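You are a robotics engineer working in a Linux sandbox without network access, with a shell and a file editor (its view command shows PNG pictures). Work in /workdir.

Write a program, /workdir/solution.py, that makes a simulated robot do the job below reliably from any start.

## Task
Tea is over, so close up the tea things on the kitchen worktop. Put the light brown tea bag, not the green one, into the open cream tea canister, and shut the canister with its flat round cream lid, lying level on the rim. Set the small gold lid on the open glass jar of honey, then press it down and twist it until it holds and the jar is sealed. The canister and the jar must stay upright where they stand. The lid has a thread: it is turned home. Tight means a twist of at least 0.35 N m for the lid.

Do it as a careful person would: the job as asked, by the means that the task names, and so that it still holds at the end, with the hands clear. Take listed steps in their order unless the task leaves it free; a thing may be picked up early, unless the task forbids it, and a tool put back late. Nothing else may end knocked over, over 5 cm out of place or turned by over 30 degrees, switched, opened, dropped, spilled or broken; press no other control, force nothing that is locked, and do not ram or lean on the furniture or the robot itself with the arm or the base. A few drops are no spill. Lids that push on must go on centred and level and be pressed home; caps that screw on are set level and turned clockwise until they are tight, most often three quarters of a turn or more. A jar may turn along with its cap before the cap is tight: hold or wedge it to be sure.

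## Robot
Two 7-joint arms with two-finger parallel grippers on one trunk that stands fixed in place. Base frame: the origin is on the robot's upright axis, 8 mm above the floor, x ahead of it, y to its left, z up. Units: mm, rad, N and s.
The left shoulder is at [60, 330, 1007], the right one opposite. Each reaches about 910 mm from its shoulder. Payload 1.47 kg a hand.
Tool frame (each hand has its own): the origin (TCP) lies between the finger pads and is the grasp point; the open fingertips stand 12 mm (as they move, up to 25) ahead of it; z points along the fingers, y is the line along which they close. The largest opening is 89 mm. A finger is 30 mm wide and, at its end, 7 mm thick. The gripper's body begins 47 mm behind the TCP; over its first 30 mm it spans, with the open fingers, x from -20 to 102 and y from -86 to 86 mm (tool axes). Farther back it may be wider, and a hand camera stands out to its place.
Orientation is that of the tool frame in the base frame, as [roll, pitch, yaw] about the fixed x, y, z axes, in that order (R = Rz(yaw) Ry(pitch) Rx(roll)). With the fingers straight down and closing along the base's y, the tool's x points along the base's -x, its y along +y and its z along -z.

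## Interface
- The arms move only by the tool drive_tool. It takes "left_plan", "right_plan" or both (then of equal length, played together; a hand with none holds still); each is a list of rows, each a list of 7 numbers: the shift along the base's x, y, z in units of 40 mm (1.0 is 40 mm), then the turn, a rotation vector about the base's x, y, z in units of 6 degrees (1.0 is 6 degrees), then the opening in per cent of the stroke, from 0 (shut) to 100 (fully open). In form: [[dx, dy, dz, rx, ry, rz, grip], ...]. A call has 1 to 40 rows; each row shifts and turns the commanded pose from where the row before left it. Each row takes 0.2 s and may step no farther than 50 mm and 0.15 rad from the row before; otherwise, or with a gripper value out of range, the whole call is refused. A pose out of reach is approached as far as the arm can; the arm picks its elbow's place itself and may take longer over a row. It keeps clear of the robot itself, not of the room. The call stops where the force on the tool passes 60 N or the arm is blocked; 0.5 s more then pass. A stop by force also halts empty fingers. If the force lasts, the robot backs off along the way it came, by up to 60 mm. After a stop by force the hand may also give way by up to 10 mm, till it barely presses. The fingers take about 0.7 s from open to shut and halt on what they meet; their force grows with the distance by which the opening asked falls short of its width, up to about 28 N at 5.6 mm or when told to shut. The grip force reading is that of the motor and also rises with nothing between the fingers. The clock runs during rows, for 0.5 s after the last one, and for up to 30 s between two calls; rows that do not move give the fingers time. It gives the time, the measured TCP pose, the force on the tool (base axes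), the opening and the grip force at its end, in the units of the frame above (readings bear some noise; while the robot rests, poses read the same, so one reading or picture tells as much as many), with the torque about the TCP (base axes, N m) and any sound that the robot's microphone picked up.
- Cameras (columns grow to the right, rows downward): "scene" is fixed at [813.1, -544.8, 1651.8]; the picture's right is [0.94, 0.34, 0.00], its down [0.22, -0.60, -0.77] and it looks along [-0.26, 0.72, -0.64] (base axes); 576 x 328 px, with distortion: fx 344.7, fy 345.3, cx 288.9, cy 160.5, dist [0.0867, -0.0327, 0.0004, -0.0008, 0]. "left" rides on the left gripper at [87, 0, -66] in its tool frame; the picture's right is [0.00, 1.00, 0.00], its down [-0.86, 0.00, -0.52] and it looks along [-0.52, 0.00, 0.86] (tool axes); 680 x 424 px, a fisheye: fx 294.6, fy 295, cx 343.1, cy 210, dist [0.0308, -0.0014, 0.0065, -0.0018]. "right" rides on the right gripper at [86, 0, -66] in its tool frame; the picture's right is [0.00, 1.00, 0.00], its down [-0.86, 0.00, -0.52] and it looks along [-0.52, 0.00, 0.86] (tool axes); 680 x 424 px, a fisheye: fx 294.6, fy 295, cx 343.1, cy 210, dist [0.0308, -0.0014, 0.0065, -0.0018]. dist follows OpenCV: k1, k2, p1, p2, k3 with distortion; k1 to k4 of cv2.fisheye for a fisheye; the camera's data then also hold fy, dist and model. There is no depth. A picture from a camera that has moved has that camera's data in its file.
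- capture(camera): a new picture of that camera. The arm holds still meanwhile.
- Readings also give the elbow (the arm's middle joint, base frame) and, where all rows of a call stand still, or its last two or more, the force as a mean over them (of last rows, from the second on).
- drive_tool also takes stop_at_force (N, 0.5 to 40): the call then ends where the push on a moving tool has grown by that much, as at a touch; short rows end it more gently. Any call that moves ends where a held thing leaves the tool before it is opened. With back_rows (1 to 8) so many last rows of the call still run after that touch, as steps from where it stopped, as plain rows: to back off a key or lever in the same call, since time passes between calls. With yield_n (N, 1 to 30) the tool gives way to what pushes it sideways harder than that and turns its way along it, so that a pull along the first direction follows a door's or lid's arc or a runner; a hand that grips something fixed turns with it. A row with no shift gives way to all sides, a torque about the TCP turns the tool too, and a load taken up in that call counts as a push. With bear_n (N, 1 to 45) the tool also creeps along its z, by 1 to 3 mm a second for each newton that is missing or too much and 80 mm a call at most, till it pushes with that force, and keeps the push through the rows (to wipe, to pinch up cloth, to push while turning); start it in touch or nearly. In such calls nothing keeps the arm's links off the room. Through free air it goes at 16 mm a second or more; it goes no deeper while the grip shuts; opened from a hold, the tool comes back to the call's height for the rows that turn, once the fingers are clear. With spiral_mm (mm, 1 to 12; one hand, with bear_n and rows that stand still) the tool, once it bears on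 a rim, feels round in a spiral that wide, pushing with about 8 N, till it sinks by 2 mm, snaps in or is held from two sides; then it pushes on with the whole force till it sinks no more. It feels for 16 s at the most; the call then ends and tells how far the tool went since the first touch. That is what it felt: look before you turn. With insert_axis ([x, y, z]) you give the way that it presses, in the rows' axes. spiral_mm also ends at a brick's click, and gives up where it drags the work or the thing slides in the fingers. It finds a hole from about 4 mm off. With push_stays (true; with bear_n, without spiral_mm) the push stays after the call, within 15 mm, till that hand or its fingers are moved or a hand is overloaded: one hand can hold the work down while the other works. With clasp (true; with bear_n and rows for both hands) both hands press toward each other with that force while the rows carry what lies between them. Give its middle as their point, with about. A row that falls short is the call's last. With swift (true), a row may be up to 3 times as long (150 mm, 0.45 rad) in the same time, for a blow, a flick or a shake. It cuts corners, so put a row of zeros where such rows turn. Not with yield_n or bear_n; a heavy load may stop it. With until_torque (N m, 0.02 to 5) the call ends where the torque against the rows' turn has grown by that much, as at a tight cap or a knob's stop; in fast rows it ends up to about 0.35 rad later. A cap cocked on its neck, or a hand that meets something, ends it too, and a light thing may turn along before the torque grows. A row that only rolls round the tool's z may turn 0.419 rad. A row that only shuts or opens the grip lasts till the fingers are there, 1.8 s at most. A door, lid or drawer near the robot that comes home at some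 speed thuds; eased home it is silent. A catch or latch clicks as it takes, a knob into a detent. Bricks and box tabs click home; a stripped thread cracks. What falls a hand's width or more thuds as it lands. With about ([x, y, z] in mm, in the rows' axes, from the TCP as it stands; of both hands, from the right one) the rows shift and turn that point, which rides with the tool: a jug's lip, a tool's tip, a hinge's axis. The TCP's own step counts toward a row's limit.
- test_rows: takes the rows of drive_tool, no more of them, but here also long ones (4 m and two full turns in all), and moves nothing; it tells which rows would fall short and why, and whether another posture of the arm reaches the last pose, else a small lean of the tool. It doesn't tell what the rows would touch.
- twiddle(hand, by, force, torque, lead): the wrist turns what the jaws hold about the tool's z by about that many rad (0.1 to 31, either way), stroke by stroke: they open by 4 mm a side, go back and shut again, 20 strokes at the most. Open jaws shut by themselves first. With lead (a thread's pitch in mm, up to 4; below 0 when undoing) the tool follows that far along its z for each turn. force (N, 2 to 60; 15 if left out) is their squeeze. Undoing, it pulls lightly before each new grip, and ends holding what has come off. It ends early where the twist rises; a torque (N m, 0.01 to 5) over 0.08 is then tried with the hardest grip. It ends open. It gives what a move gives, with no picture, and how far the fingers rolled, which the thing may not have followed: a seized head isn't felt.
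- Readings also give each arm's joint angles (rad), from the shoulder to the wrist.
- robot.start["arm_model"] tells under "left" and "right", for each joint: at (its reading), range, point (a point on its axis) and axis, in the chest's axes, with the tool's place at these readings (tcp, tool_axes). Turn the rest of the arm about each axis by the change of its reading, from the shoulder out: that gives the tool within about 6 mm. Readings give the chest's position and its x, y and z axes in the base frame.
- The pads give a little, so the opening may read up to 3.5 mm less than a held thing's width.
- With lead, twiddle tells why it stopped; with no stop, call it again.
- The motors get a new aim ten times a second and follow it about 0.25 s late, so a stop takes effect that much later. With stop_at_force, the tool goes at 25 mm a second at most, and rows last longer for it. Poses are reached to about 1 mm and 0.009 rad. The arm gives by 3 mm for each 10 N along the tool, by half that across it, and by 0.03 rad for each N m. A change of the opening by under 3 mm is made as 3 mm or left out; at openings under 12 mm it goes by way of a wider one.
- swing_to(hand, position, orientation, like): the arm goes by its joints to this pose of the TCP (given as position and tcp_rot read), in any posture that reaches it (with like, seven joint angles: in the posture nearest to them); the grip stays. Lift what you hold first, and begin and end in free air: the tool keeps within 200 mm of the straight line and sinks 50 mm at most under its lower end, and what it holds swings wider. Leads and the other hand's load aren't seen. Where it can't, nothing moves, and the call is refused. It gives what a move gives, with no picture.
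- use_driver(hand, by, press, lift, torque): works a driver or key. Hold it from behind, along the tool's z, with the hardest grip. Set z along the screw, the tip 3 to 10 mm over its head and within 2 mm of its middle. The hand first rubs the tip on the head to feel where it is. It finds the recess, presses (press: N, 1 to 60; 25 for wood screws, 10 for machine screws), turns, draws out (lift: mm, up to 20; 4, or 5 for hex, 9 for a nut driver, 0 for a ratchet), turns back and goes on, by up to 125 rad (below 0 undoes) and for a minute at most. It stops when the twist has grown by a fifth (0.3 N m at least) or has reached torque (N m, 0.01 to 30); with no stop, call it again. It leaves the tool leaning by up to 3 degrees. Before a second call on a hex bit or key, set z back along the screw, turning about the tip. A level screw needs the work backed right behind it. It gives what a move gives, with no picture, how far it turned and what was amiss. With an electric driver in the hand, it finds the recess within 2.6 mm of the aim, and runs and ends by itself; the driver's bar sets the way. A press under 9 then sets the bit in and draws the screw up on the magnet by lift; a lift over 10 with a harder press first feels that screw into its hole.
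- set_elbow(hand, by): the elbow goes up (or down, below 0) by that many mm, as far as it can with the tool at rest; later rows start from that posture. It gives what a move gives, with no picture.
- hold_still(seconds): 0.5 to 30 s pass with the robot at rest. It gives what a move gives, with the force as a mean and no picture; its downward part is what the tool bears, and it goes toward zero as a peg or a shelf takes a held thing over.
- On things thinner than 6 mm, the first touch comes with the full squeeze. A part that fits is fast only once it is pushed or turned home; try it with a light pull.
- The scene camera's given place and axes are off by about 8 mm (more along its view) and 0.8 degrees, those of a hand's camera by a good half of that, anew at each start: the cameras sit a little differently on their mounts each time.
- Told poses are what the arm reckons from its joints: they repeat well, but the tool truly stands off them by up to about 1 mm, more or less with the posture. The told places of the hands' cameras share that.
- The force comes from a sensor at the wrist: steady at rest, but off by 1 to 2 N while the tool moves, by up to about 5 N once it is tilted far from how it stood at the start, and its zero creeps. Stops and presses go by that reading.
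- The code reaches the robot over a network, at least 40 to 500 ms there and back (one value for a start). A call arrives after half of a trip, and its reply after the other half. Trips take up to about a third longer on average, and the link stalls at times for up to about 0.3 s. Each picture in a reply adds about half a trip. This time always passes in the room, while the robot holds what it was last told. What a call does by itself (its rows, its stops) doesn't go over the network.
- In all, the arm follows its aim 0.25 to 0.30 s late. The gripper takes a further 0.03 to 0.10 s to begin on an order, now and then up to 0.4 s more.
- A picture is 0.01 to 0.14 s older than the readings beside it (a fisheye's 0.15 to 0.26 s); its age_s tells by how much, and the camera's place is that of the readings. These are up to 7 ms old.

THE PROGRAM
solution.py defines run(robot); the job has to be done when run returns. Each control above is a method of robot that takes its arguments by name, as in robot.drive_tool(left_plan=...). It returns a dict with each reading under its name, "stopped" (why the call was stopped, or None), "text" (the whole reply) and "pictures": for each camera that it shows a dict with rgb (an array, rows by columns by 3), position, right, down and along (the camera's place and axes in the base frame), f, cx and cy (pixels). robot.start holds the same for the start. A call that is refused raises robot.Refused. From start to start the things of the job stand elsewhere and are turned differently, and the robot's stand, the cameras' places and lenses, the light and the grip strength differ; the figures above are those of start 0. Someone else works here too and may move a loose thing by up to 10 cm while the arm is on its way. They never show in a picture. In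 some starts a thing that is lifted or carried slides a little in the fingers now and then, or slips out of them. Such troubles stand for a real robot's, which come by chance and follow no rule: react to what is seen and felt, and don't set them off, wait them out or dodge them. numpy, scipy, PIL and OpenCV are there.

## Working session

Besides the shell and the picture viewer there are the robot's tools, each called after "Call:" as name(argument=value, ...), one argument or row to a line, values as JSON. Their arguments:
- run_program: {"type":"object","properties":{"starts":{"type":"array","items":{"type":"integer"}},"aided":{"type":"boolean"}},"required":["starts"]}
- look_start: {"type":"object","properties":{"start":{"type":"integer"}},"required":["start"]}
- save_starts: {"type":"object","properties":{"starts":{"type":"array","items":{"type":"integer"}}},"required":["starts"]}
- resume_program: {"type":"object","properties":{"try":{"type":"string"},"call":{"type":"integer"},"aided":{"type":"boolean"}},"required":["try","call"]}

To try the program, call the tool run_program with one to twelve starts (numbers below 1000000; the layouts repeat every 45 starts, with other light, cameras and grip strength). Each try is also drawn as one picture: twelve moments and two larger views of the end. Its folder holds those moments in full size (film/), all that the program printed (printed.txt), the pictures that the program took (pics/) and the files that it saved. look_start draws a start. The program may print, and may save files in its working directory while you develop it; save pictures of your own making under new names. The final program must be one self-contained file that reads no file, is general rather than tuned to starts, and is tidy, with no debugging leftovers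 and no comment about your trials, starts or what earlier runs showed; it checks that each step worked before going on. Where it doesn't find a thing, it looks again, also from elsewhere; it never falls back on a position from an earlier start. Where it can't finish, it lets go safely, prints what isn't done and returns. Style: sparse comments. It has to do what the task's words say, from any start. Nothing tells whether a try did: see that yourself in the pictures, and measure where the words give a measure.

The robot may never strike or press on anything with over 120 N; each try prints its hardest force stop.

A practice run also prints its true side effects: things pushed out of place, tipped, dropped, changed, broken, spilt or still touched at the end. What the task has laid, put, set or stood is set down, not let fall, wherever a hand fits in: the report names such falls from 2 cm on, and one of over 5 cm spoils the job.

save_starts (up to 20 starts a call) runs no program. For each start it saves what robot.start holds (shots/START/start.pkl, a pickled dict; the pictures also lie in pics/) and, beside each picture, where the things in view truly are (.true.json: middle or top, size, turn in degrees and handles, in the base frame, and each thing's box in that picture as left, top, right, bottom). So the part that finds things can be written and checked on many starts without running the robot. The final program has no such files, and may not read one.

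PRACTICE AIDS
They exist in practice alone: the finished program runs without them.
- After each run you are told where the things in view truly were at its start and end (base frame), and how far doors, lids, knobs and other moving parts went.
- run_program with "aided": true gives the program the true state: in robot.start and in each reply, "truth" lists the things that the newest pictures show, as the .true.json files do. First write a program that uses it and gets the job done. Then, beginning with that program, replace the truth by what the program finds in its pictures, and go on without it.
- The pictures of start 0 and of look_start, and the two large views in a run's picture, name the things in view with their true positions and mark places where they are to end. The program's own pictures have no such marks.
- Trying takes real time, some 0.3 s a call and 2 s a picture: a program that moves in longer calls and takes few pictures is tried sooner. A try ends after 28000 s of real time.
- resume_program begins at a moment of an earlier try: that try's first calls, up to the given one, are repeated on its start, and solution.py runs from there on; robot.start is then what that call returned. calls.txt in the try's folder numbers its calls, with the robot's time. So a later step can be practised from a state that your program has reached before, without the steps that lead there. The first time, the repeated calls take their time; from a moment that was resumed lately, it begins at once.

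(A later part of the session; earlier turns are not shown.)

```bash
cd /workdir && ls && wc -l dev/*.py && cat dev/vision.py
```

```text
dev
pics
runs
shots
solution.py
start0
    20 dev/c2.py
    27 dev/cam.py
    12 dev/common.py
    20 dev/crops.py
    13 dev/data.py
    62 dev/debug.py
   115 dev/exp_jar2.py
   557 dev/job.py
   431 dev/job_old.py
    14 dev/lg.py
    59 dev/lib0.py
     8 dev/lst.py
    14 dev/mont.py
   149 dev/motion.py
    19 dev/reach.py
  1024 dev/sol.py
    28 dev/summ.py
    31 dev/t.py
    18 dev/t_detect.py
    64 dev/t_finger.py
    13 dev/t_plan.py
    42 dev/v0.py
   318 dev/vision.py
   190 dev/vision_old.py
  3248 total
"""Closes up the tea things: tea bag into the canister, cream lid on, gold lid screwed onto the honey jar.

Lengths are in mm and angles in degrees. A thing's foot is the middle of its underside.
"""
from collections import namedtuple
from contextlib import suppress
from itertools import product

import cv2
import numpy as np
from scipy.spatial.distance import cdist
from scipy.spatial.transform import Rotation

UP = np.array([0.0, 0.0, 1.0])
FLAT = np.array([1.0, 1.0, 0.0])
ZERO = np.zeros(3)


class Trouble(Exception):
    """A step did not work."""


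def unit(v):
    return v / np.linalg.norm(v, axis=-1, keepdims=True)


def apart(a, b):
    return np.linalg.norm((a - b) * FLAT, axis=-1)


def spin(degrees, axis=UP):
    return Rotation.from_rotvec(degrees * np.asarray(axis, float), degrees=True).as_matrix()


def ahead(heading):
    return spin(heading)[:, 0]


def fingertip(opening):
    """How far the fingertips stand ahead of the TCP."""
    return np.sqrt(55 ** 2 - (opening / 2 - 9) ** 2) - 30.44


BAG, CANISTER, LID, JAR, CAP = "tea bag", "canister", "cream lid", "honey jar", "gold lid"
SIZE = {BAG: (32, 7), CANISTER: (50, 135), LID: (50, 26), JAR: (34, 113), CAP: (29, 15)}  # radius, height
RING = np.array([ahead(a) for a in range(0, 360, 5)])
SIDES = np.repeat(RING[::18], 15, axis=0)
SQUARE = 22.3 * SIDES + np.tile(np.linspace(-19, 19, 15), 4)[:, None] * np.cross(UP, SIDES)

# Outline, its outward normals, its height over the foot, and 1 if brighter inside, -1 if darker, 0 if either.
EDGES = {
    BAG: [(SQUARE, SIDES, 5, 0)],
    CANISTER: [(48.3 * RING, RING, 135, 1), (45.5 * RING, RING, 135, -1)],
    LID: [(49.5 * RING, RING, 21, 1)],
    JAR: [(29.2 * RING, RING, 96.5, 1), (24.7 * RING, RING, 96.5, -1)],
    CAP: [(28.6 * RING, RING, 15, 1)],
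}
LEAST_SCORE = {BAG: 0.45, CANISTER: 0.36, LID: 0.55, JAR: 0.33, CAP: 0.55}
LEAST_SHARE = {BAG: 0.7, CANISTER: 0.36, LID: 0.55, JAR: 0.42, CAP: 0.62}

# Silhouette edges of a finger, from the middle of its pad's front edge.
FINGER_EDGES = [
    ((16, 2.5, -1.4), (16, 5.9, -1.4)),
    ((16, 6.86, -2), (16, 6.86, -11)),
    ((-12, 0, -0.24), (11, 0, -0.24)),
    ((-14.5, 0, -28), (-14.5, 0, -2)),
    ((8.1, 13.75, -12), (8.1, 13.75, -29)),
]


# ---------------------------------------------------------------- seeing

class View:
    """A hand camera's picture. mount corrects the camera's told pose: a shift and a turn in its own axes."""

    def __init__(self, picture, tcp, tool, opening, mount=None):
        self.lens, self.tcp, self.tool, self.opening = picture, tcp, tool, opening
        self.rgb = cv2.GaussianBlur(np.float32(picture["rgb"]), (0, 0), 0.6)
        self.eye = np.array(picture["position"], float)
        self.axes = np.array([picture[k] for k in ("right", "down", "along")], float).T
        self.free = np.zeros(self.rgb.shape[:2], np.float32)
        cv2.circle(self.free[3:-50], (int(picture["cx"]), int(picture["cy"])), int(1.1 * picture["f"]), 1, -1)
        if mount is not None:
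            self.eye, self.axes = self.eye + self.axes @ mount[:3], self.axes @ spin(1, mount[3:])
            self.hide_fingers()

    def hide_fingers(self):
        plate, knuckle = [(-1, 1), (8, 1), (15, -12), (15, -40), (-1, -40)], [(5, -36), (45, -55), (45, -70), (-10, -70)]
        for side, part in product((1, -1), (plate, knuckle)):
            corners = [(x, side * (self.opening / 2 + y), fingertip(self.opening) + z)
                       for x in (-16, 16) for y, z in part]
            pixels = self.project(self.tcp + corners @ self.tool.T)
            cv2.fillConvexPoly(self.free, cv2.convexHull(np.int32(pixels)), 0)

    def project(self, points):
        q = (points - self.eye) @ self.axes
        r = np.hypot(q[..., 0], q[..., 1]) + 1e-9
        t = np.minimum(np.arctan2(r, q[..., 2]), 1.5)
        s = t * np.polyval([*self.lens["dist"][3::-1], 1], t * t) / r
        return q[..., :2] * s[..., None] * (self.lens["f"], self.lens["fy"]) + (self.lens["cx"], self.lens["cy"])

    def sample(self, pixels):
        """The colours at a 2D array of pixels, and which of them show the room."""
        pixels = np.float32(pixels)
        return (cv2.remap(self.rgb, pixels, None, cv2.INTER_LINEAR),
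                cv2.remap(self.free, pixels, None, cv2.INTER_NEAREST))

    def rectify(self, grid):
        rgb, free = self.sample(self.project(grid))
        return np.log(rgb + 30), free

    def tint(self, centre, reach):
        """A patch's log colour against the worktop's wood, its unevenness and the share of it in view."""
        room = np.log(self.rgb[::4, ::4][self.free[::4, ::4] > 0] + 30)
        warmth = room[:, 0] - room[:, 2]
        wood = np.median(room[warmth >= np.percentile(warmth, 80)], axis=0)
        image, free = self.rectify(plane(centre, reach, reach / 6))
        patch = image[free == free.max()]
        return np.median(patch, axis=0) - wood, patch[:, 1].std(), free.mean()


def plane(centre, reach, cell):
    steps = np.arange(-reach, reach + 0.1, cell)
    return centre + np.stack(np.meshgrid(steps, steps, 0), -1)[:, :, 0]


def fit(views, trace, start, spread, reaches=(5, 3, 2)):
    """Fits the numbers from which trace(numbers, view) gives edges (points, tangents, signs) to the pictures.

    Returns them with each picture's share of edge points that lie on an edge.
    """
    numbers = np.array(start, float)
    for reach in reaches:
        marks = [nearest_edges(view, *trace(numbers, view), reach) for view in views]

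        def misses(x):
            return np.array([((view.project(trace(x, view)[0]) - goals) * normals).sum(1)
                             for view, (goals, normals, _, _) in zip(views, marks)])

        strength, seen = (np.array([mark[i] for mark in marks]) for i in (2, 3))
        for _ in range(4):
            miss = misses(numbers)
            trust = strength / np.hypot(1, 4 * miss / reach)
            slopes = [((misses(numbers + d) - miss) * trust).ravel() / 1e-3 for d in 1e-3 * np.eye(len(numbers))]
            numbers -= np.linalg.lstsq(np.vstack([np.transpose(slopes), np.diag(1 / np.array(spread))]),
                                       np.r_[(miss * trust).ravel(), (numbers - start) / spread], rcond=None)[0]
    return numbers, (strength * (np.abs(misses(numbers)) < 1.3)).sum(1) / np.maximum(seen.sum(1), 24)


def nearest_edges(view, points, tangents, signs, reach):
    """For each edge point: the picture's edge across from it, the normal, that edge's strength, whether in view."""
    offsets = np.arange(-reach - 1, reach + 1.01, 0.1)
    pixels = view.project(points)
    normals = unit(view.project(points + 0.1 * tangents) - pixels + 1e-9)[:, ::-1] * (-1, 1)
    rgb, free = view.sample(pixels[:, None] + normals[:, None] * offsets[:, None])
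    drop = -np.gradient(cv2.GaussianBlur(rgb, (31, 1), 5), 0.1, axis=1)
    edge = np.where(signs[:, None], signs[:, None] * drop[..., 1], np.sqrt((drop ** 2).mean(2))).clip(0)
    edge *= (edge >= np.roll(edge, 1, 1)) & (edge > np.roll(edge, -1, 1)) & (np.abs(offsets) <= reach)
    best = (edge * np.exp(-(offsets / reach) ** 2)).argmax(1)
    seen = free.min(1)
    return pixels + normals * offsets[best, None], normals, seen * (edge[range(len(best)), best] / 4).clip(0, 1), seen


def calibrate(shots):
    """Finds how the camera sits on its mount from the outlines of the fingers."""
    views = [View(*shot) for shot in shots]
    tcp = np.mean([(v.tcp - v.eye) @ v.axes for v in views], axis=0)
    tool = np.mean([v.axes.T @ v.tool for v in views], axis=0)
    finger = np.vstack([np.linspace(a, b, 9) for a, b in FINGER_EDGES])
    along = np.repeat([unit(np.subtract(a, b)) for a, b in FINGER_EDGES], 9, axis=0)

    def trace(mount, view):
        points = finger + (0, view.opening / 2, fingertip(view.opening))
        points, tangents = np.vstack([points, points * (1, -1, 1)]), np.vstack([along, along * (-1, 1, -1)])
        to_room = spin(1, mount[3:]) @ view.axes.T
        return view.eye + (tcp + points @ tool.T - mount[:3]) @ to_room, tangents @ tool.T @ to_room, -np.ones(90)

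    shifts, contrast = np.array(list(product(range(-12, 13), range(-12, 13), range(-24, 25, 2))), float), 0
    for view in views:
        points, tangents, signs = trace(np.zeros(6), view)
        normals = nearest_edges(view, points, tangents, signs, 1)[1]
        pixels = view.project(points - (shifts @ view.axes.T)[:, None])
        outside, inside = (view.sample(pixels + d * normals)[0].sum(2) + 30 for d in (2, -2))
        contrast += np.log(outside / inside).clip(-0.7, 0.7).mean(1)
    mount, shares = fit(views, trace, [*shifts[contrast.argmax()], 0, 0, 0], [9, 9, 9, 0.7, 0.7, 0.7], (4, 2, 1.5))
    if shares.mean() < 0.5:
        raise Trouble("a hand camera does not show its fingers")
    return mount


def worktop_height(pairs):
    """The height of the plane on which pairs of pictures agree best."""
    def agreement(height):
        total = 0
        for pair in pairs:
            grid = plane(pair[0].eye * FLAT + (150, 0, height), 330, 3)
            (a, free_a), (b, free_b) = (view.rectify(grid) for view in pair)
            a, b = (np.tanh(30 * (cv2.GaussianBlur(i, (0, 0), 1) - cv2.GaussianBlur(i, (0, 0), 3))) for i in (a, b))
            total += ((a * b).sum(2) * free_a * free_b).sum()
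        return total

    rough = max(range(760, 1060, 8), key=agreement)
    return max(range(rough - 6, rough + 7, 2), key=agreement)


def edge_field(view, grid):
    """Edge directions on a plane, as complex numbers with and without the sense of the edge, and what is in view."""
    image, free = view.rectify(grid)
    image = cv2.GaussianBlur(image, (0, 0), 0.7)
    slope = (cv2.Sobel(image, -1, 1, 0) + 1j * cv2.Sobel(image, -1, 0, 1)) / 8
    signed, unsigned = slope[..., 1], (slope ** 2).mean(2)
    return free * signed / (np.abs(signed) + 0.015), free * unsigned / (np.abs(unsigned) + 0.015 ** 2), free


def along_outline(field, outline, weights):
    """For each cell, the weighted mean of a field over an outline (in cells) around it."""
    half = int(np.abs(outline).max()) + 2
    kernel = np.zeros((2 * half + 1,) * 2, np.complex64)
    np.add.at(kernel, tuple(np.rint(outline[:, 1::-1]).astype(int).T + half), weights / len(outline))
    return sum(cv2.filter2D(np.float32(part(field)), -1, part(kernel).copy(), borderType=cv2.BORDER_CONSTANT)
               for part in (np.real, np.imag))


def candidates(views, name, centre, reach, cell=2.0):
    """Yields the likeliest places (score, foot, yaw) of a thing that stands at the centre's height."""
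    grid = plane(centre, reach + SIZE[name][0], cell)
    yaws = np.arange(0, 90, 7.5) if name == BAG else [0]
    total, weight = np.zeros((2, len(yaws), *grid.shape[:2]))
    for view, (outline, normals, height, sign) in product(views, EDGES[name]):
        signed, unsigned, free = edge_field(view, grid + height * UP)
        steep = unit(view.eye - grid)[..., 2] ** 4
        for i, yaw in enumerate(yaws):
            cells, outward = outline @ spin(yaw).T / cell, normals @ spin(yaw).T @ (1, 1j, 0)
            score, seen = along_outline(unsigned, cells, outward ** 2), along_outline(free, cells, 1)
            if sign:
                score = (score + along_outline(signed, cells, -sign * outward)) / 2
            total[i] += steep * seen * score
            weight[i] += steep * seen * np.maximum(seen, 0.8) + 0.02 / len(views)
    scores = total / weight
    for _ in range(12):
        i, row, column = np.unravel_index(scores.argmax(), scores.shape)
        if scores[i, row, column] < LEAST_SCORE[name]:
            return
        yield scores[i, row, column], grid[row, column], yaws[i]
        scores[:, apart(grid, grid[row, column]) < 15] = -1


def lid_edges(foot, axes, eye):
    """The outline of the cream lid's chamfered disc as seen from eye."""
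    local = (eye - foot) @ axes
    corner = np.digitize(np.degrees(np.arctan2(RING @ local - 50, local[2] - 17)), (-45, 0))
    radius, height = np.array([(46, 26), (49.7, 22), (49.8, 11.3)])[corner].T
    return foot + (radius[:, None] * RING + height[:, None] * UP) @ axes.T, np.cross(UP, RING) @ axes.T


def edges(name, foot, axes, view):
    if name == LID:
        return *lid_edges(foot, axes, view.eye), np.ones(len(RING))
    parts = [(foot + (outline + height * UP) @ axes.T, np.cross(UP, normals) @ axes.T, np.full(len(outline), sign))
             for outline, normals, height, sign in EDGES[name]]
    return [np.concatenate(p) for p in zip(*parts)]


def refine(views, name, foot, yaw, play=3.0):
    """Foot, yaw and edge shares of an upright thing; play is how freely its height may change."""
    x, shares = fit(views, lambda x, view: edges(name, x[:3], spin(x[3]), view),
                    [*foot, yaw], [10, 10, play, 10 if name == BAG else 0.01])
    return x[:3], x[3], shares


def colour_fits(views, name, foot):
    height, reach = {BAG: (6, 12), CANISTER: (134, 26), LID: (26, 26), JAR: (58, 15), CAP: (15, 15)}[name]
    tints = [view.tint(foot + height * UP, reach) for view in views]
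    (red, green, blue), uneven, _ = tints[np.argmax([t[2] ** 2 * unit(v.eye - foot)[2] for t, v in zip(tints, views)])]
    return {BAG: green > 0.15 and blue - green > 0.15 and 0.008 < uneven < 0.06,
            CANISTER: green > -0.45 and blue - green > 0,
            LID: green > 0.25 and blue - green > 0.15 and uneven < 0.06,
            JAR: green < 0.1 and red - green > -0.22,
            CAP: green > 0.08 and blue - green < 0.6 and uneven < 0.12}[name]


def stands_out(view, foot, yaw):
    """Whether a square differs from its surroundings on most of its sides."""
    (inside, outside), _ = view.rectify(foot + 5 * UP + np.array([SQUARE - 4 * SIDES, SQUARE + 4 * SIDES]) @ spin(yaw).T)
    return np.percentile(np.linalg.norm(inside - outside, axis=1), 30) > 0.08


def detect(views, name, centre, reach):
    """All that has a thing's shape and colour near centre: (quality, foot, yaw), the best first."""
    found = []
    for score, foot, yaw in candidates(views, name, centre, reach):
        steep = sorted(views, key=lambda view: -unit(view.eye - foot)[2])[:3]
        if colour_fits(steep, name, foot):
            foot, yaw, shares = refine(steep, name, foot, yaw, 3 if len(steep) > 1 else 0.3)
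            if shares.max() > LEAST_SHARE[name] and (name != BAG or stands_out(steep[shares.argmax()], foot, yaw)):
                found.append((score * shares.max(), foot, yaw))
    return sorted(found, key=lambda item: -item[0])


def fit_tilted(views, name, foot, axes, about, spread):
    """Foot, axes and edge share of a thing that may have shifted and tilted (in its own axes) about a point."""
    def pose(x):
        turn = spin(1, axes[:, :2] @ x[3:])
        return about + turn @ (foot - about) + axes @ x[:3], turn @ axes

    def trace(x, view):
        points, tangents, signs = edges(name, *pose(x), view)
        return points, tangents, signs * (name == LID)

    x, shares = fit(views, trace, np.zeros(5), spread, (8, 5, 3, 2))
    return *pose(x), shares.mean()


def floor_hue(view, foot):
    """How red and dark the inside of the canister is, place by place."""
    grid = plane(foot + 6 * UP, 44, 1)
    hue = view.rectify(grid)[0] @ np.float32([1, -1.3, 0])
    return cv2.GaussianBlur(hue, (0, 0), 2.5)[apart(grid, foot) < 39]
```

```bash
cd /workdir && cat dev/motion.py
```

```text
# ---------------------------------------------------------------- moving

def attitude(heading, lean, roll=0):
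    """Tool axes with the fingers down, leant out along the heading; at roll 0 the camera is on the far side."""
    return spin(heading) @ spin(-lean, (0, 1, 0)) @ np.diag([1.0, -1.0, -1.0]) @ spin(roll)


def facing(tool):
    """Level axes whose x is the heading of the fingers."""
    return spin(np.degrees(np.arctan2(tool[1, 2], tool[0, 2])))


def lean_of(tool):
    return np.degrees(np.arccos(-tool[2, 2]))


def turn_between(axes, others):
    return Rotation.from_matrix(others @ axes.T).as_rotvec(degrees=True)


def hand_spheres(tcp, tool, opening):
    """Centres and radii of spheres that cover a hand with its camera."""
    y, z = opening / 2, fingertip(opening)
    rods = [((x, y + 3.5, z - 4), (x, y + 3.5, z - 38), 4.5, 5) for x in (-12, 0, 12)]
    rods += [((x, y + 11, z - 46), (x, 20, -76), 8, 4) for x in (-9, 9)]
    rods += [((0, y + 7, z - 16), (0, y + 9, z - 42), 8, 3), ((0, y + 28, z - 64), (0, 40, -90), 15, 4),
             ((0, 10, -66), (0, 33, -66), 20, 2), ((0, 15, -108), (0, 12, -163), 40, 3),
             ((-40, 12, -100), (-40, 12, -105), 22, 1), ((0, 0, -190), (0, 0, -265), 44, 4),
             ((90, 0, -82), (90, 0, -82), 18, 1), ((75, 0, -92), (45, 0, -113), 13, 3)]
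    centres = np.vstack([np.linspace(a, b, n) for a, b, _, n in rods])
    radii = np.concatenate([[radius] * n for _, _, radius, n in rods])
    return tcp + np.vstack([centres, centres * (1, -1, 1)]) @ tool.T, np.tile(radii, 2)


def gap_between(a, b):
    return (cdist(a[0], b[0]) - a[1][:, None] - b[1]).min()


def gap_to_tube(spheres, foot, outer, height, inner=0):
    centres, radii = spheres
    out = np.maximum(apart(centres, foot) - outer, inner - apart(centres, foot))
    return (np.hypot(out.clip(0), (centres[:, 2] - foot[2] - height).clip(0)) - radii).min()


class Arm:
    def __init__(self, robot, side):
        self.robot, self.side, self.mount = robot, side, None
        self.shoulder = np.array([60.0, 330.0 if side == "left" else -330.0, 1007.0])
        self.read(robot.start)
        self.grip = self.opening

    def read(self, reply):
        value = {key[len(self.side) + 1:]: reply[key] for key in reply if key.startswith(self.side)}
        self.tcp = np.array(value["position"], float)
        self.tool = Rotation.from_euler("xyz", value["tcp_rot"]).as_matrix()
        self.force = np.array(value.get("mean force", value["ft_force"]), float)
        self.torque = np.array(value["ft_torque"], float)
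        self.opening = value["opening"]

    def heading(self, point):
        return np.degrees(np.arctan2(*(point - self.shoulder)[1::-1]))

    def slack(self, tcp, tool):
        """How much farther the arm could stretch at this pose."""
        reach = tcp - 247 * tool[:, 2] - self.shoulder
        along = reach @ tool[:, 2]
        return 648 - np.hypot(along, np.sqrt(reach @ reach - along ** 2) - 76)

    def drive(self, shift=ZERO, turn=ZERO, about=None, step=40, rate=8, rest=0, **options):
        """Shifts the tool and turns it about a point, by step mm and rate degrees a row. Returns why it stopped."""
        lever = ZERO if about is None else self.tcp - about
        count = int(np.ceil(np.clip(max(np.linalg.norm(shift) / step, np.linalg.norm(turn) / rate), 1, 40 - rest)))
        path = np.array([shift * f + spin(f, turn) @ lever for f in np.linspace(0, 1, count + 1)])
        rows = np.zeros((count + rest, 7))
        rows[:count, :3], rows[:count, 3:6], rows[:, 6] = np.diff(path, axis=0) / 40, turn / count / 6, self.grip / 0.89
        reply = self.robot.drive_tool(**{self.side + "_plan": rows.clip(None, 100).tolist()}, **options)
        self.read(reply)
        return reply["stopped"] or ""

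    def move(self, tcp, tool=None, exact=False, **options):
        """Goes straight to a pose through free air."""
        tool = self.tool if tool is None else tool
        for _ in range(4):
            stopped = self.drive(tcp - self.tcp, turn_between(self.tool, tool), rest=1, **options)
            if stopped and "left the tool" not in stopped:
                raise Trouble(f"the {self.side} arm was stopped: {stopped}")
            if np.linalg.norm(tcp - self.tcp) < (0.7 if exact else 3):
                return
        if np.linalg.norm(tcp - self.tcp) > 3:
            raise Trouble(f"the {self.side} arm does not reach")

    def travel(self, tcp, tool, height, **options):
        """Goes to a pose, crossing over at no less than this height."""
        if self.tcp[2] < height - 10:
            self.move(self.tcp * FLAT + height * UP, **options)
        if tcp[2] < height - 10:
            self.move(tcp * FLAT + height * UP, tool, **options)
        self.move(tcp, tool, **options)

    def jaws(self, opening):
        self.grip = opening
        self.drive(rest=2)
        return self.opening

    def touch(self, depth, force=2.5):
        """Sinks until it is stopped twice at one height, by depth at the most. Returns whether it was."""
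        lowest, stopped_at = self.tcp[2] - depth, np.inf
        for _ in range(6):
            if "force" in self.drive((lowest - self.tcp[2]) * UP, step=0.7, stop_at_force=force):
                if self.tcp[2] > stopped_at - 1:
                    return True
                stopped_at = self.tcp[2]
            elif self.tcp[2] < lowest + 2:
                break
        return stopped_at < lowest + 3

    def press(self, force, free):
        """Pushes straight down with this force; free is the force read with no contact."""
        for _ in range(14):
            strain = self.force - free - force * UP
            if strain[2] > -2 or "limit" in self.drive((strain / 2).clip(-7, 7), step=3, rest=2):
                return

    def unload(self, free):
        for _ in range(10):
            if self.force[2] - free[2] < 6:
                return
            self.drive(((self.force - free) * (0.5, 0.5, 0.7)).clip(-10, 10), step=5, rest=2)

    def twist(self, axis):
        """The torque on the tool about the upright through a point, anticlockwise from above."""
        return (self.torque + np.cross((self.tcp - axis) / 1000, self.force))[2]

    def shot(self):
        return self.robot.capture(camera=self.side)["pictures"][self.side], self.tcp, self.tool, self.opening

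    def look(self):
        return View(*self.shot(), self.mount)

    def lookout(self, heading=0):
        """A pose high over the worktop, clear of all that stands on it."""
        return self.shoulder + 450 * ahead(heading) + 210 * UP, attitude(heading, 50)

    def unfold(self, heading):
        tcp, tool = self.lookout(heading)
        self.read(self.robot.swing_to(hand=self.side, position=tcp.tolist(), like=[0, 0, 0, 1.4, 0, 0.6, 0],
                                      orientation=Rotation.from_matrix(tool).as_euler("xyz").tolist()))
```

```bash
cd /workdir && sed -n 1,290p dev/job.py
```

```text
# ---------------------------------------------------------------- the job

TIGHT = 0.35  # N m
LID_SEAT, CAP_SEAT = 127, 101  # height of a lid's foot over its vessel's when it is home
LID_PITCH, LID_DROOP, DIP = 36.5, 13, 9

# How a held thing can shift: its pivot, the spread of its shifts and tilts, and guesses forward, across and of droop.
PLAY_IN_HAND = {
    BAG: ((0, 0, 4), (3, 0.3, 0.3, 0.1, 0.5), ((0, -7, 7), (0,), (0,))),
    LID: ((-44, 0, 8), (0.7, 3, 0.5, 0.5, 3), ((0,), (0, -8, 8), (0, -7, 7))),
    CAP: ((0, 0, 8), (2, 0.2, 0.08, 0.1, 2), ((0, -5, 5), (0,), (0, -7, 7))),
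}

# Ways to turn the gold lid. Where the other hand cannot reach the jar, the lid is run down its thread, and then the
# fingertips bear on its top, which wedges the jar against the worktop.
Manner = namedtuple("Manner", "height opening push twist most_turn")
TWO_HANDED = Manner(height=3.5, opening=68, push=8, twist=0.5, most_turn=720)
RUN_DOWN = Manner(height=4.5, opening=68, push=12, twist=0.1, most_turn=270)
BEAR_DOWN = Manner(height=26, opening=39, push=54, twist=0.5, most_turn=200)


def pinch_pose(point, heading, lean, opening):
    """The pose whose pads close on the upright through a point, with the fingers' lowest corner at its height."""
    tool, inset = attitude(heading, lean), min(13, 0.45 * lean)
    return point - tool @ (-inset, 0, fingertip(opening)) + (16 - inset) * np.sin(np.radians(lean)) * UP, tool


def flange_pose(point, tool, opening):
    """The pose that has the lower fingertip's pad at a point, for jaws that close up and down."""
    return point - tool @ (0, -np.sign(tool[2, 1]) * opening / 2, fingertip(opening)), tool


class Job:
    def __init__(self, robot):
        self.arms = [Arm(robot, "left"), Arm(robot, "right")]
        self.troubles = Trouble, robot.Refused
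        self.foot, self.yaw, self.views = {}, {}, {}
        self.level = self.arms[0].shoulder[2]
        self.held = None  # the held thing's foot and axes in the tool frame
        self.taken_from = {}  # for an arm that holds something: its pose and opening at the pick
        self.empty_hue, self.high_side, self.twist = None, None, 0

    @property
    def crossing(self):
        return self.level + 210

    def arm_for(self, *names):
        """The arm nearer to these things; the other makes way."""
        arm, other = sorted(self.arms, key=lambda arm: max(apart(self.foot[name], arm.shoulder) for name in names))
        self.withdraw(other)
        return arm

    def withdraw(self, arm):
        if np.linalg.norm(arm.tcp - arm.lookout()[0]) > 5:
            arm.travel(*arm.lookout(), self.crossing)

    def accomplish(self, step, worked):
        for _ in range(4):
            self.guarded(step)
            if self.guarded(worked):
                return True
        return False

    def guarded(self, action):
        try:
            return action()
        except self.troubles as trouble:
            print("Trouble:", trouble)
            self.let_go()

    def let_go(self):
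        """Sets down what is held where it was taken, and takes the hands away."""
        for arm in self.arms:
            with suppress(*self.troubles):
                if arm in self.taken_from:
                    tcp, tool, opening = self.taken_from[arm]
                    arm.travel(tcp + 35 * UP, tool, self.crossing, step=15)
                    arm.touch(34, 5)
                    self.release(arm, opening)
                    arm.drive(-25 * arm.tool[:, 2], step=5)
            with suppress(*self.troubles):
                self.withdraw(arm)

    def release(self, arm, opening):
        arm.jaws(opening)
        del self.taken_from[arm]

    # ---- finding things

    def find_things(self):
        pairs = []
        for arm in self.arms:
            arm.unfold(15)
            shots = []
            for heading, arm.grip in ((15, 89), (-15, 89), (0, 40)):
                arm.move(*arm.lookout(heading))
                shots.append(arm.shot())
            arm.mount = calibrate(shots)
            pairs.append([View(*shot, arm.mount) for shot in shots[:2]])
        self.level = worktop_height(pairs) + 1
        self.survey([CANISTER, LID, BAG, JAR, CAP], sum(pairs, []))
        self.level = np.median([foot[2] for foot in self.foot.values()])

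    def survey(self, names, views):
        """Finds things anywhere in reach, looking from more and more places."""
        for heading, arm in product((0, -40, -20, -65, 35), self.arms[::-1]):
            names = [name for name in names if not (views and self.note(views, name, (600, 0, self.level), 750))]
            if not names:
                return
            arm.travel(*arm.lookout(max(heading, -40) if arm.side == "left" else heading), self.crossing)
            views = views + [arm.look()]
            arm.move(*arm.lookout())
        raise Trouble("cannot find the " + " and the ".join(names))

    def note(self, views, name, centre, reach):
        """Records where the pictures show a thing. Returns whether they do."""
        if name == BAG and reach > 300:
            if CANISTER not in self.foot or LID not in self.foot:
                return False
            found = [f for f in detect(views, BAG, self.foot[CANISTER], 300) if self.brownness(views, f[1]) > 0.02]
        else:
            found = detect(views, name, np.array(centre, float), reach)
        if name == BAG:
            found.sort(key=lambda f: -self.brownness(views, f[1]) if f[0] > 0.55 else 1)
        if found:
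            self.foot[name], self.yaw[name], self.views[name] = *found[0][1:], views
        return bool(found)

    def brownness(self, views, foot):
        """How much redder and darker than the cream lid a tea bag is; the green one is neither."""
        pairs = [(view.tint(foot + 6 * UP, 12), view.tint(self.foot[LID] + 26 * UP, 26)) for view in views]
        bag, lid = max(pairs, key=lambda pair: pair[0][2] * pair[1][2] - pair[0][1] - pair[1][1])
        return (bag[0] - lid[0]) @ (1, -1.3, 0)

    def views_of(self, arm, point, back=45, tool=None):
        """Two pictures from over a point, the last with the camera right above it."""
        heading, views = arm.heading(point), []
        if tool is None:
            arm.grip = 89
        for aside in (-70, 0):
            tcp = (point + spin(heading) @ (-back, aside, 0)) * FLAT + self.crossing * UP
            tools = [attitude(heading, lean) for lean in range(35, 71, 5)] if tool is None else [tool]
            while arm.slack(tcp, tools[-1]) < 10:
                tcp = tcp - 10 * ahead(heading)
            arm.travel(tcp, next(t for t in tools if arm.slack(tcp, t) >= 10), self.crossing)
            views.append(arm.look())
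        return views

    def find(self, arm, name, tool=None):
        """Locates a thing from close by. A hand that holds something keeps the given tool axes."""
        for back, reach in ((45, 130), (130, 300), (45, 130), (45, 130)):
            last = self.foot[name] * FLAT + self.level * UP
            if not self.note(self.views_of(arm, last, back, tool), name, last, reach):
                if reach == 300 and tool is None:
                    self.survey([name], [])
            elif tool is not None or reach == 130 and apart(last, self.foot[name]) < 110:
                return self.foot[name]
        raise Trouble(f"cannot find the {name}")

    def still_there(self, name, view):
        foot, yaw, shares = refine(self.views[name] + [view], name, self.foot[name], self.yaw[name])
        if shares[-1] < 0.8 * LEAST_SHARE[name] or apart(foot, self.foot[name]) > 3:
            return False
        self.foot[name], self.yaw[name] = foot, yaw
        return True

    # ---- choosing and making grips

    def room(self, arm, pose, opening, ignore):
        """The least of a pose's margins: to the things around it and to the end of the arm's reach."""
        spheres = hand_spheres(*pose, opening)
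        gaps = [gap_to_tube(spheres, foot, *SIZE[name]) for name, foot in self.foot.items() if name not in ignore]
        return min(arm.slack(*pose), arm.slack(pose[0] * FLAT + self.crossing * UP, pose[1]), *gaps)

    def least_lean(self, arm, point, start):
        """The steepest way, from start on, in which the fingers reach down to a point."""
        return next((lean for lean in range(start, 65, 2)
                     if self.room(arm, pinch_pose(point, arm.heading(point), lean, 50), 50, SIZE) > 10), 65)

    def reach_for(self, arm, name, opening, choose):
        """Brings the open hand just over the pose that choose() gives, starting over if the thing is moved."""
        for _ in range(4):
            self.find(arm, name)
            seen_at, (tcp, tool) = self.foot[name], choose()
            arm.grip = opening
            arm.travel(tcp + 45 * UP, tool, self.crossing)
            if self.still_there(name, arm.look()):
                tcp = tcp + self.foot[name] - seen_at
                if not arm.drive(tcp + 8 * UP - arm.tcp, step=5, stop_at_force=6):
                    arm.move(tcp + 6 * UP, tool, exact=True)
                    if self.still_there(name, arm.look()):
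                        return tcp
        raise Trouble(f"cannot get at the {name}")

    def pick(self, arm, name, opening, squeeze, headings, leans):
        """Takes a flat thing by its sides and lifts it."""
        def choose():
            own = arm.heading(self.foot[name])
            poses = [(pinch_pose(self.foot[name], h, lean, opening), 0.05 * abs(h - own) + 0.1 * lean)
                     for h in headings() for lean in leans if abs(h - own) < 80]
            return max(poses, key=lambda p: min(self.room(arm, p[0], opening, [name]), 15) - p[1] / 4)[0]

        tcp = self.reach_for(arm, name, opening, choose)
        if not arm.touch(22):
            raise Trouble(f"found no ground beside the {name}")
        foot = self.foot[name] + (arm.tcp - tcp) * UP
        arm.drive(2.8 * UP)
        self.taken_from[arm] = arm.tcp, arm.tool, opening
        arm.jaws(squeeze)
        self.held = (foot - arm.tcp) @ arm.tool * (1, 0, 1), arm.tool.T @ facing(arm.tool)
        arm.move(arm.tcp + 30 * UP, step=8)

    def pinch_lid(self, arm):
        """The cream lid is wider than the jaws open, so they take its flange from above and below."""
        def choose():
            foot, own, options = self.foot[LID], arm.heading(self.foot[LID]), []
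            for turn, roll in product(range(-70, 71, 10), (-90, 90)):
                way = ahead(own + turn)
                tcp, tool = flange_pose(foot - 60 * way + 5.8 * UP, attitude(own + turn, 90 - LID_PITCH, roll), 28)
                room = min(*(self.room(arm, (tcp + d * way, tool), 28, [LID]) for d in (0, 30)),
                           apart(foot + 16 * way, self.foot[CANISTER]) - 94)
                options.append((min(room, 15) - 0.03 * abs(turn) - 0.001 * roll, tcp, tool))
            return max(options, key=lambda option: option[0])[1:]

        tcp = self.reach_for(arm, LID, 28, choose)
        way, across = facing(arm.tool)[:, 0], (self.foot[LID] - arm.tcp) @ arm.tool[:, 0]
        if not arm.touch(8.5, 2):
            arm.move(tcp + 0.5 * UP, exact=True)
        arm.drive(20 * way, step=3, stop_at_force=12)
        if not 13 < arm.jaws(0) < 25:
            arm.jaws(28)
            arm.drive(-20 * way, step=5)
            raise Trouble("the jaws missed the cream lid")
        self.taken_from[arm] = arm.tcp, arm.tool, 28
        arm.move(arm.tcp + 30 * UP + 9 * way, step=2)
        arm.move(arm.tcp * FLAT + self.crossing * UP, step=15)
        axes = facing(arm.tool) @ spin(LID_DROOP, (0, 1, 0))
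        foot = axes @ (44, 0, -8) + across * arm.tool[:, 0] - flange_pose(ZERO, arm.tool, arm.opening)[0]
        self.held = foot @ arm.tool, arm.tool.T @ axes
        self.check_hold(arm, LID, arm.look())

    # ---- carrying

    def check_hold(self, arm, name, view):
        """Updates from a picture how the held thing sits in the fingers."""
        if arm.opening < 8:
            del self.taken_from[arm]
            raise Trouble(f"the {name} slipped out of the fingers")
        pivot, spread, guesses = PLAY_IN_HAND[name]
        foot, axes = arm.tcp + arm.tool @ self.held[0], arm.tool @ self.held[1]
        about, fits = foot + axes @ pivot, []
        for forward, across, droop in product(*guesses):
            turn, shift = spin(droop, axes[:, 1]), axes @ (forward, across, 0)
            guess = about + shift + turn @ (foot - about)
            fits.append(fit_tilted([view], name, guess, turn @ axes, about + shift, spread))
        foot, axes, share = max(fits, key=lambda f: f[2] - 0.006 * np.linalg.norm(f[0] - foot))
        if share > 0.5:
            self.held = (foot - arm.tcp) @ arm.tool, arm.tool.T @ axes

    def over(self, arm, vessel, forward, height, tilt):
        """The pose that has the held thing's foot at this place from a vessel's mouth, its far side tilted down."""
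        heading = arm.heading(self.foot[vessel])
        tool = spin(heading) @ spin(tilt, (0, 1, 0)) @ self.held[1].T
        return self.foot[vessel] + spin(heading) @ (forward, 0, SIZE[vessel][1] + height) - tool @ self.held[0], tool

    def bring(self, arm, name, vessel, *place):
        """Carries the held thing to a place over a vessel, until a picture from there confirms both."""
        found_again = False
        for _ in range(5):
            arm.travel(*self.over(arm, vessel, *place), self.crossing, step=18, rate=5)
            view, seen_at = arm.look(), self.foot[vessel]
            self.check_hold(arm, name, view)
            if not (self.still_there(vessel, view) or found_again):
                found_again = apart(self.find(arm, vessel, arm.tool), seen_at) < 3
            elif np.linalg.norm(self.over(arm, vessel, *place)[0] - arm.tcp) < 6:
                return
        raise Trouble(f"cannot get the {name} over the {vessel}")

    def ease_on(self, arm, vessel, forward, height, tilt):
        """Dips a tilted lid's far edge past the rim, draws it against the rim, which centres it, and rights it."""
        arm.move(*self.over(arm, vessel, forward, 22, DIP), step=15, rate=4)
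        arm.move(*self.over(arm, vessel, forward, 11, DIP), exact=True, step=6)
        arm.touch(11 - height, 3)
        axes = spin(arm.heading(self.foot[vessel]))
        arm.drive(axes @ (-1.5 * forward, 0, 0), step=1)
        far_edge = arm.tcp + arm.tool @ self.held[0] + axes @ (SIZE[vessel][0] - 6, 0, 0)
        arm.drive(turn=(tilt - DIP) * axes[:, 1], about=far_edge, rate=0.7, stop_at_force=3)
```

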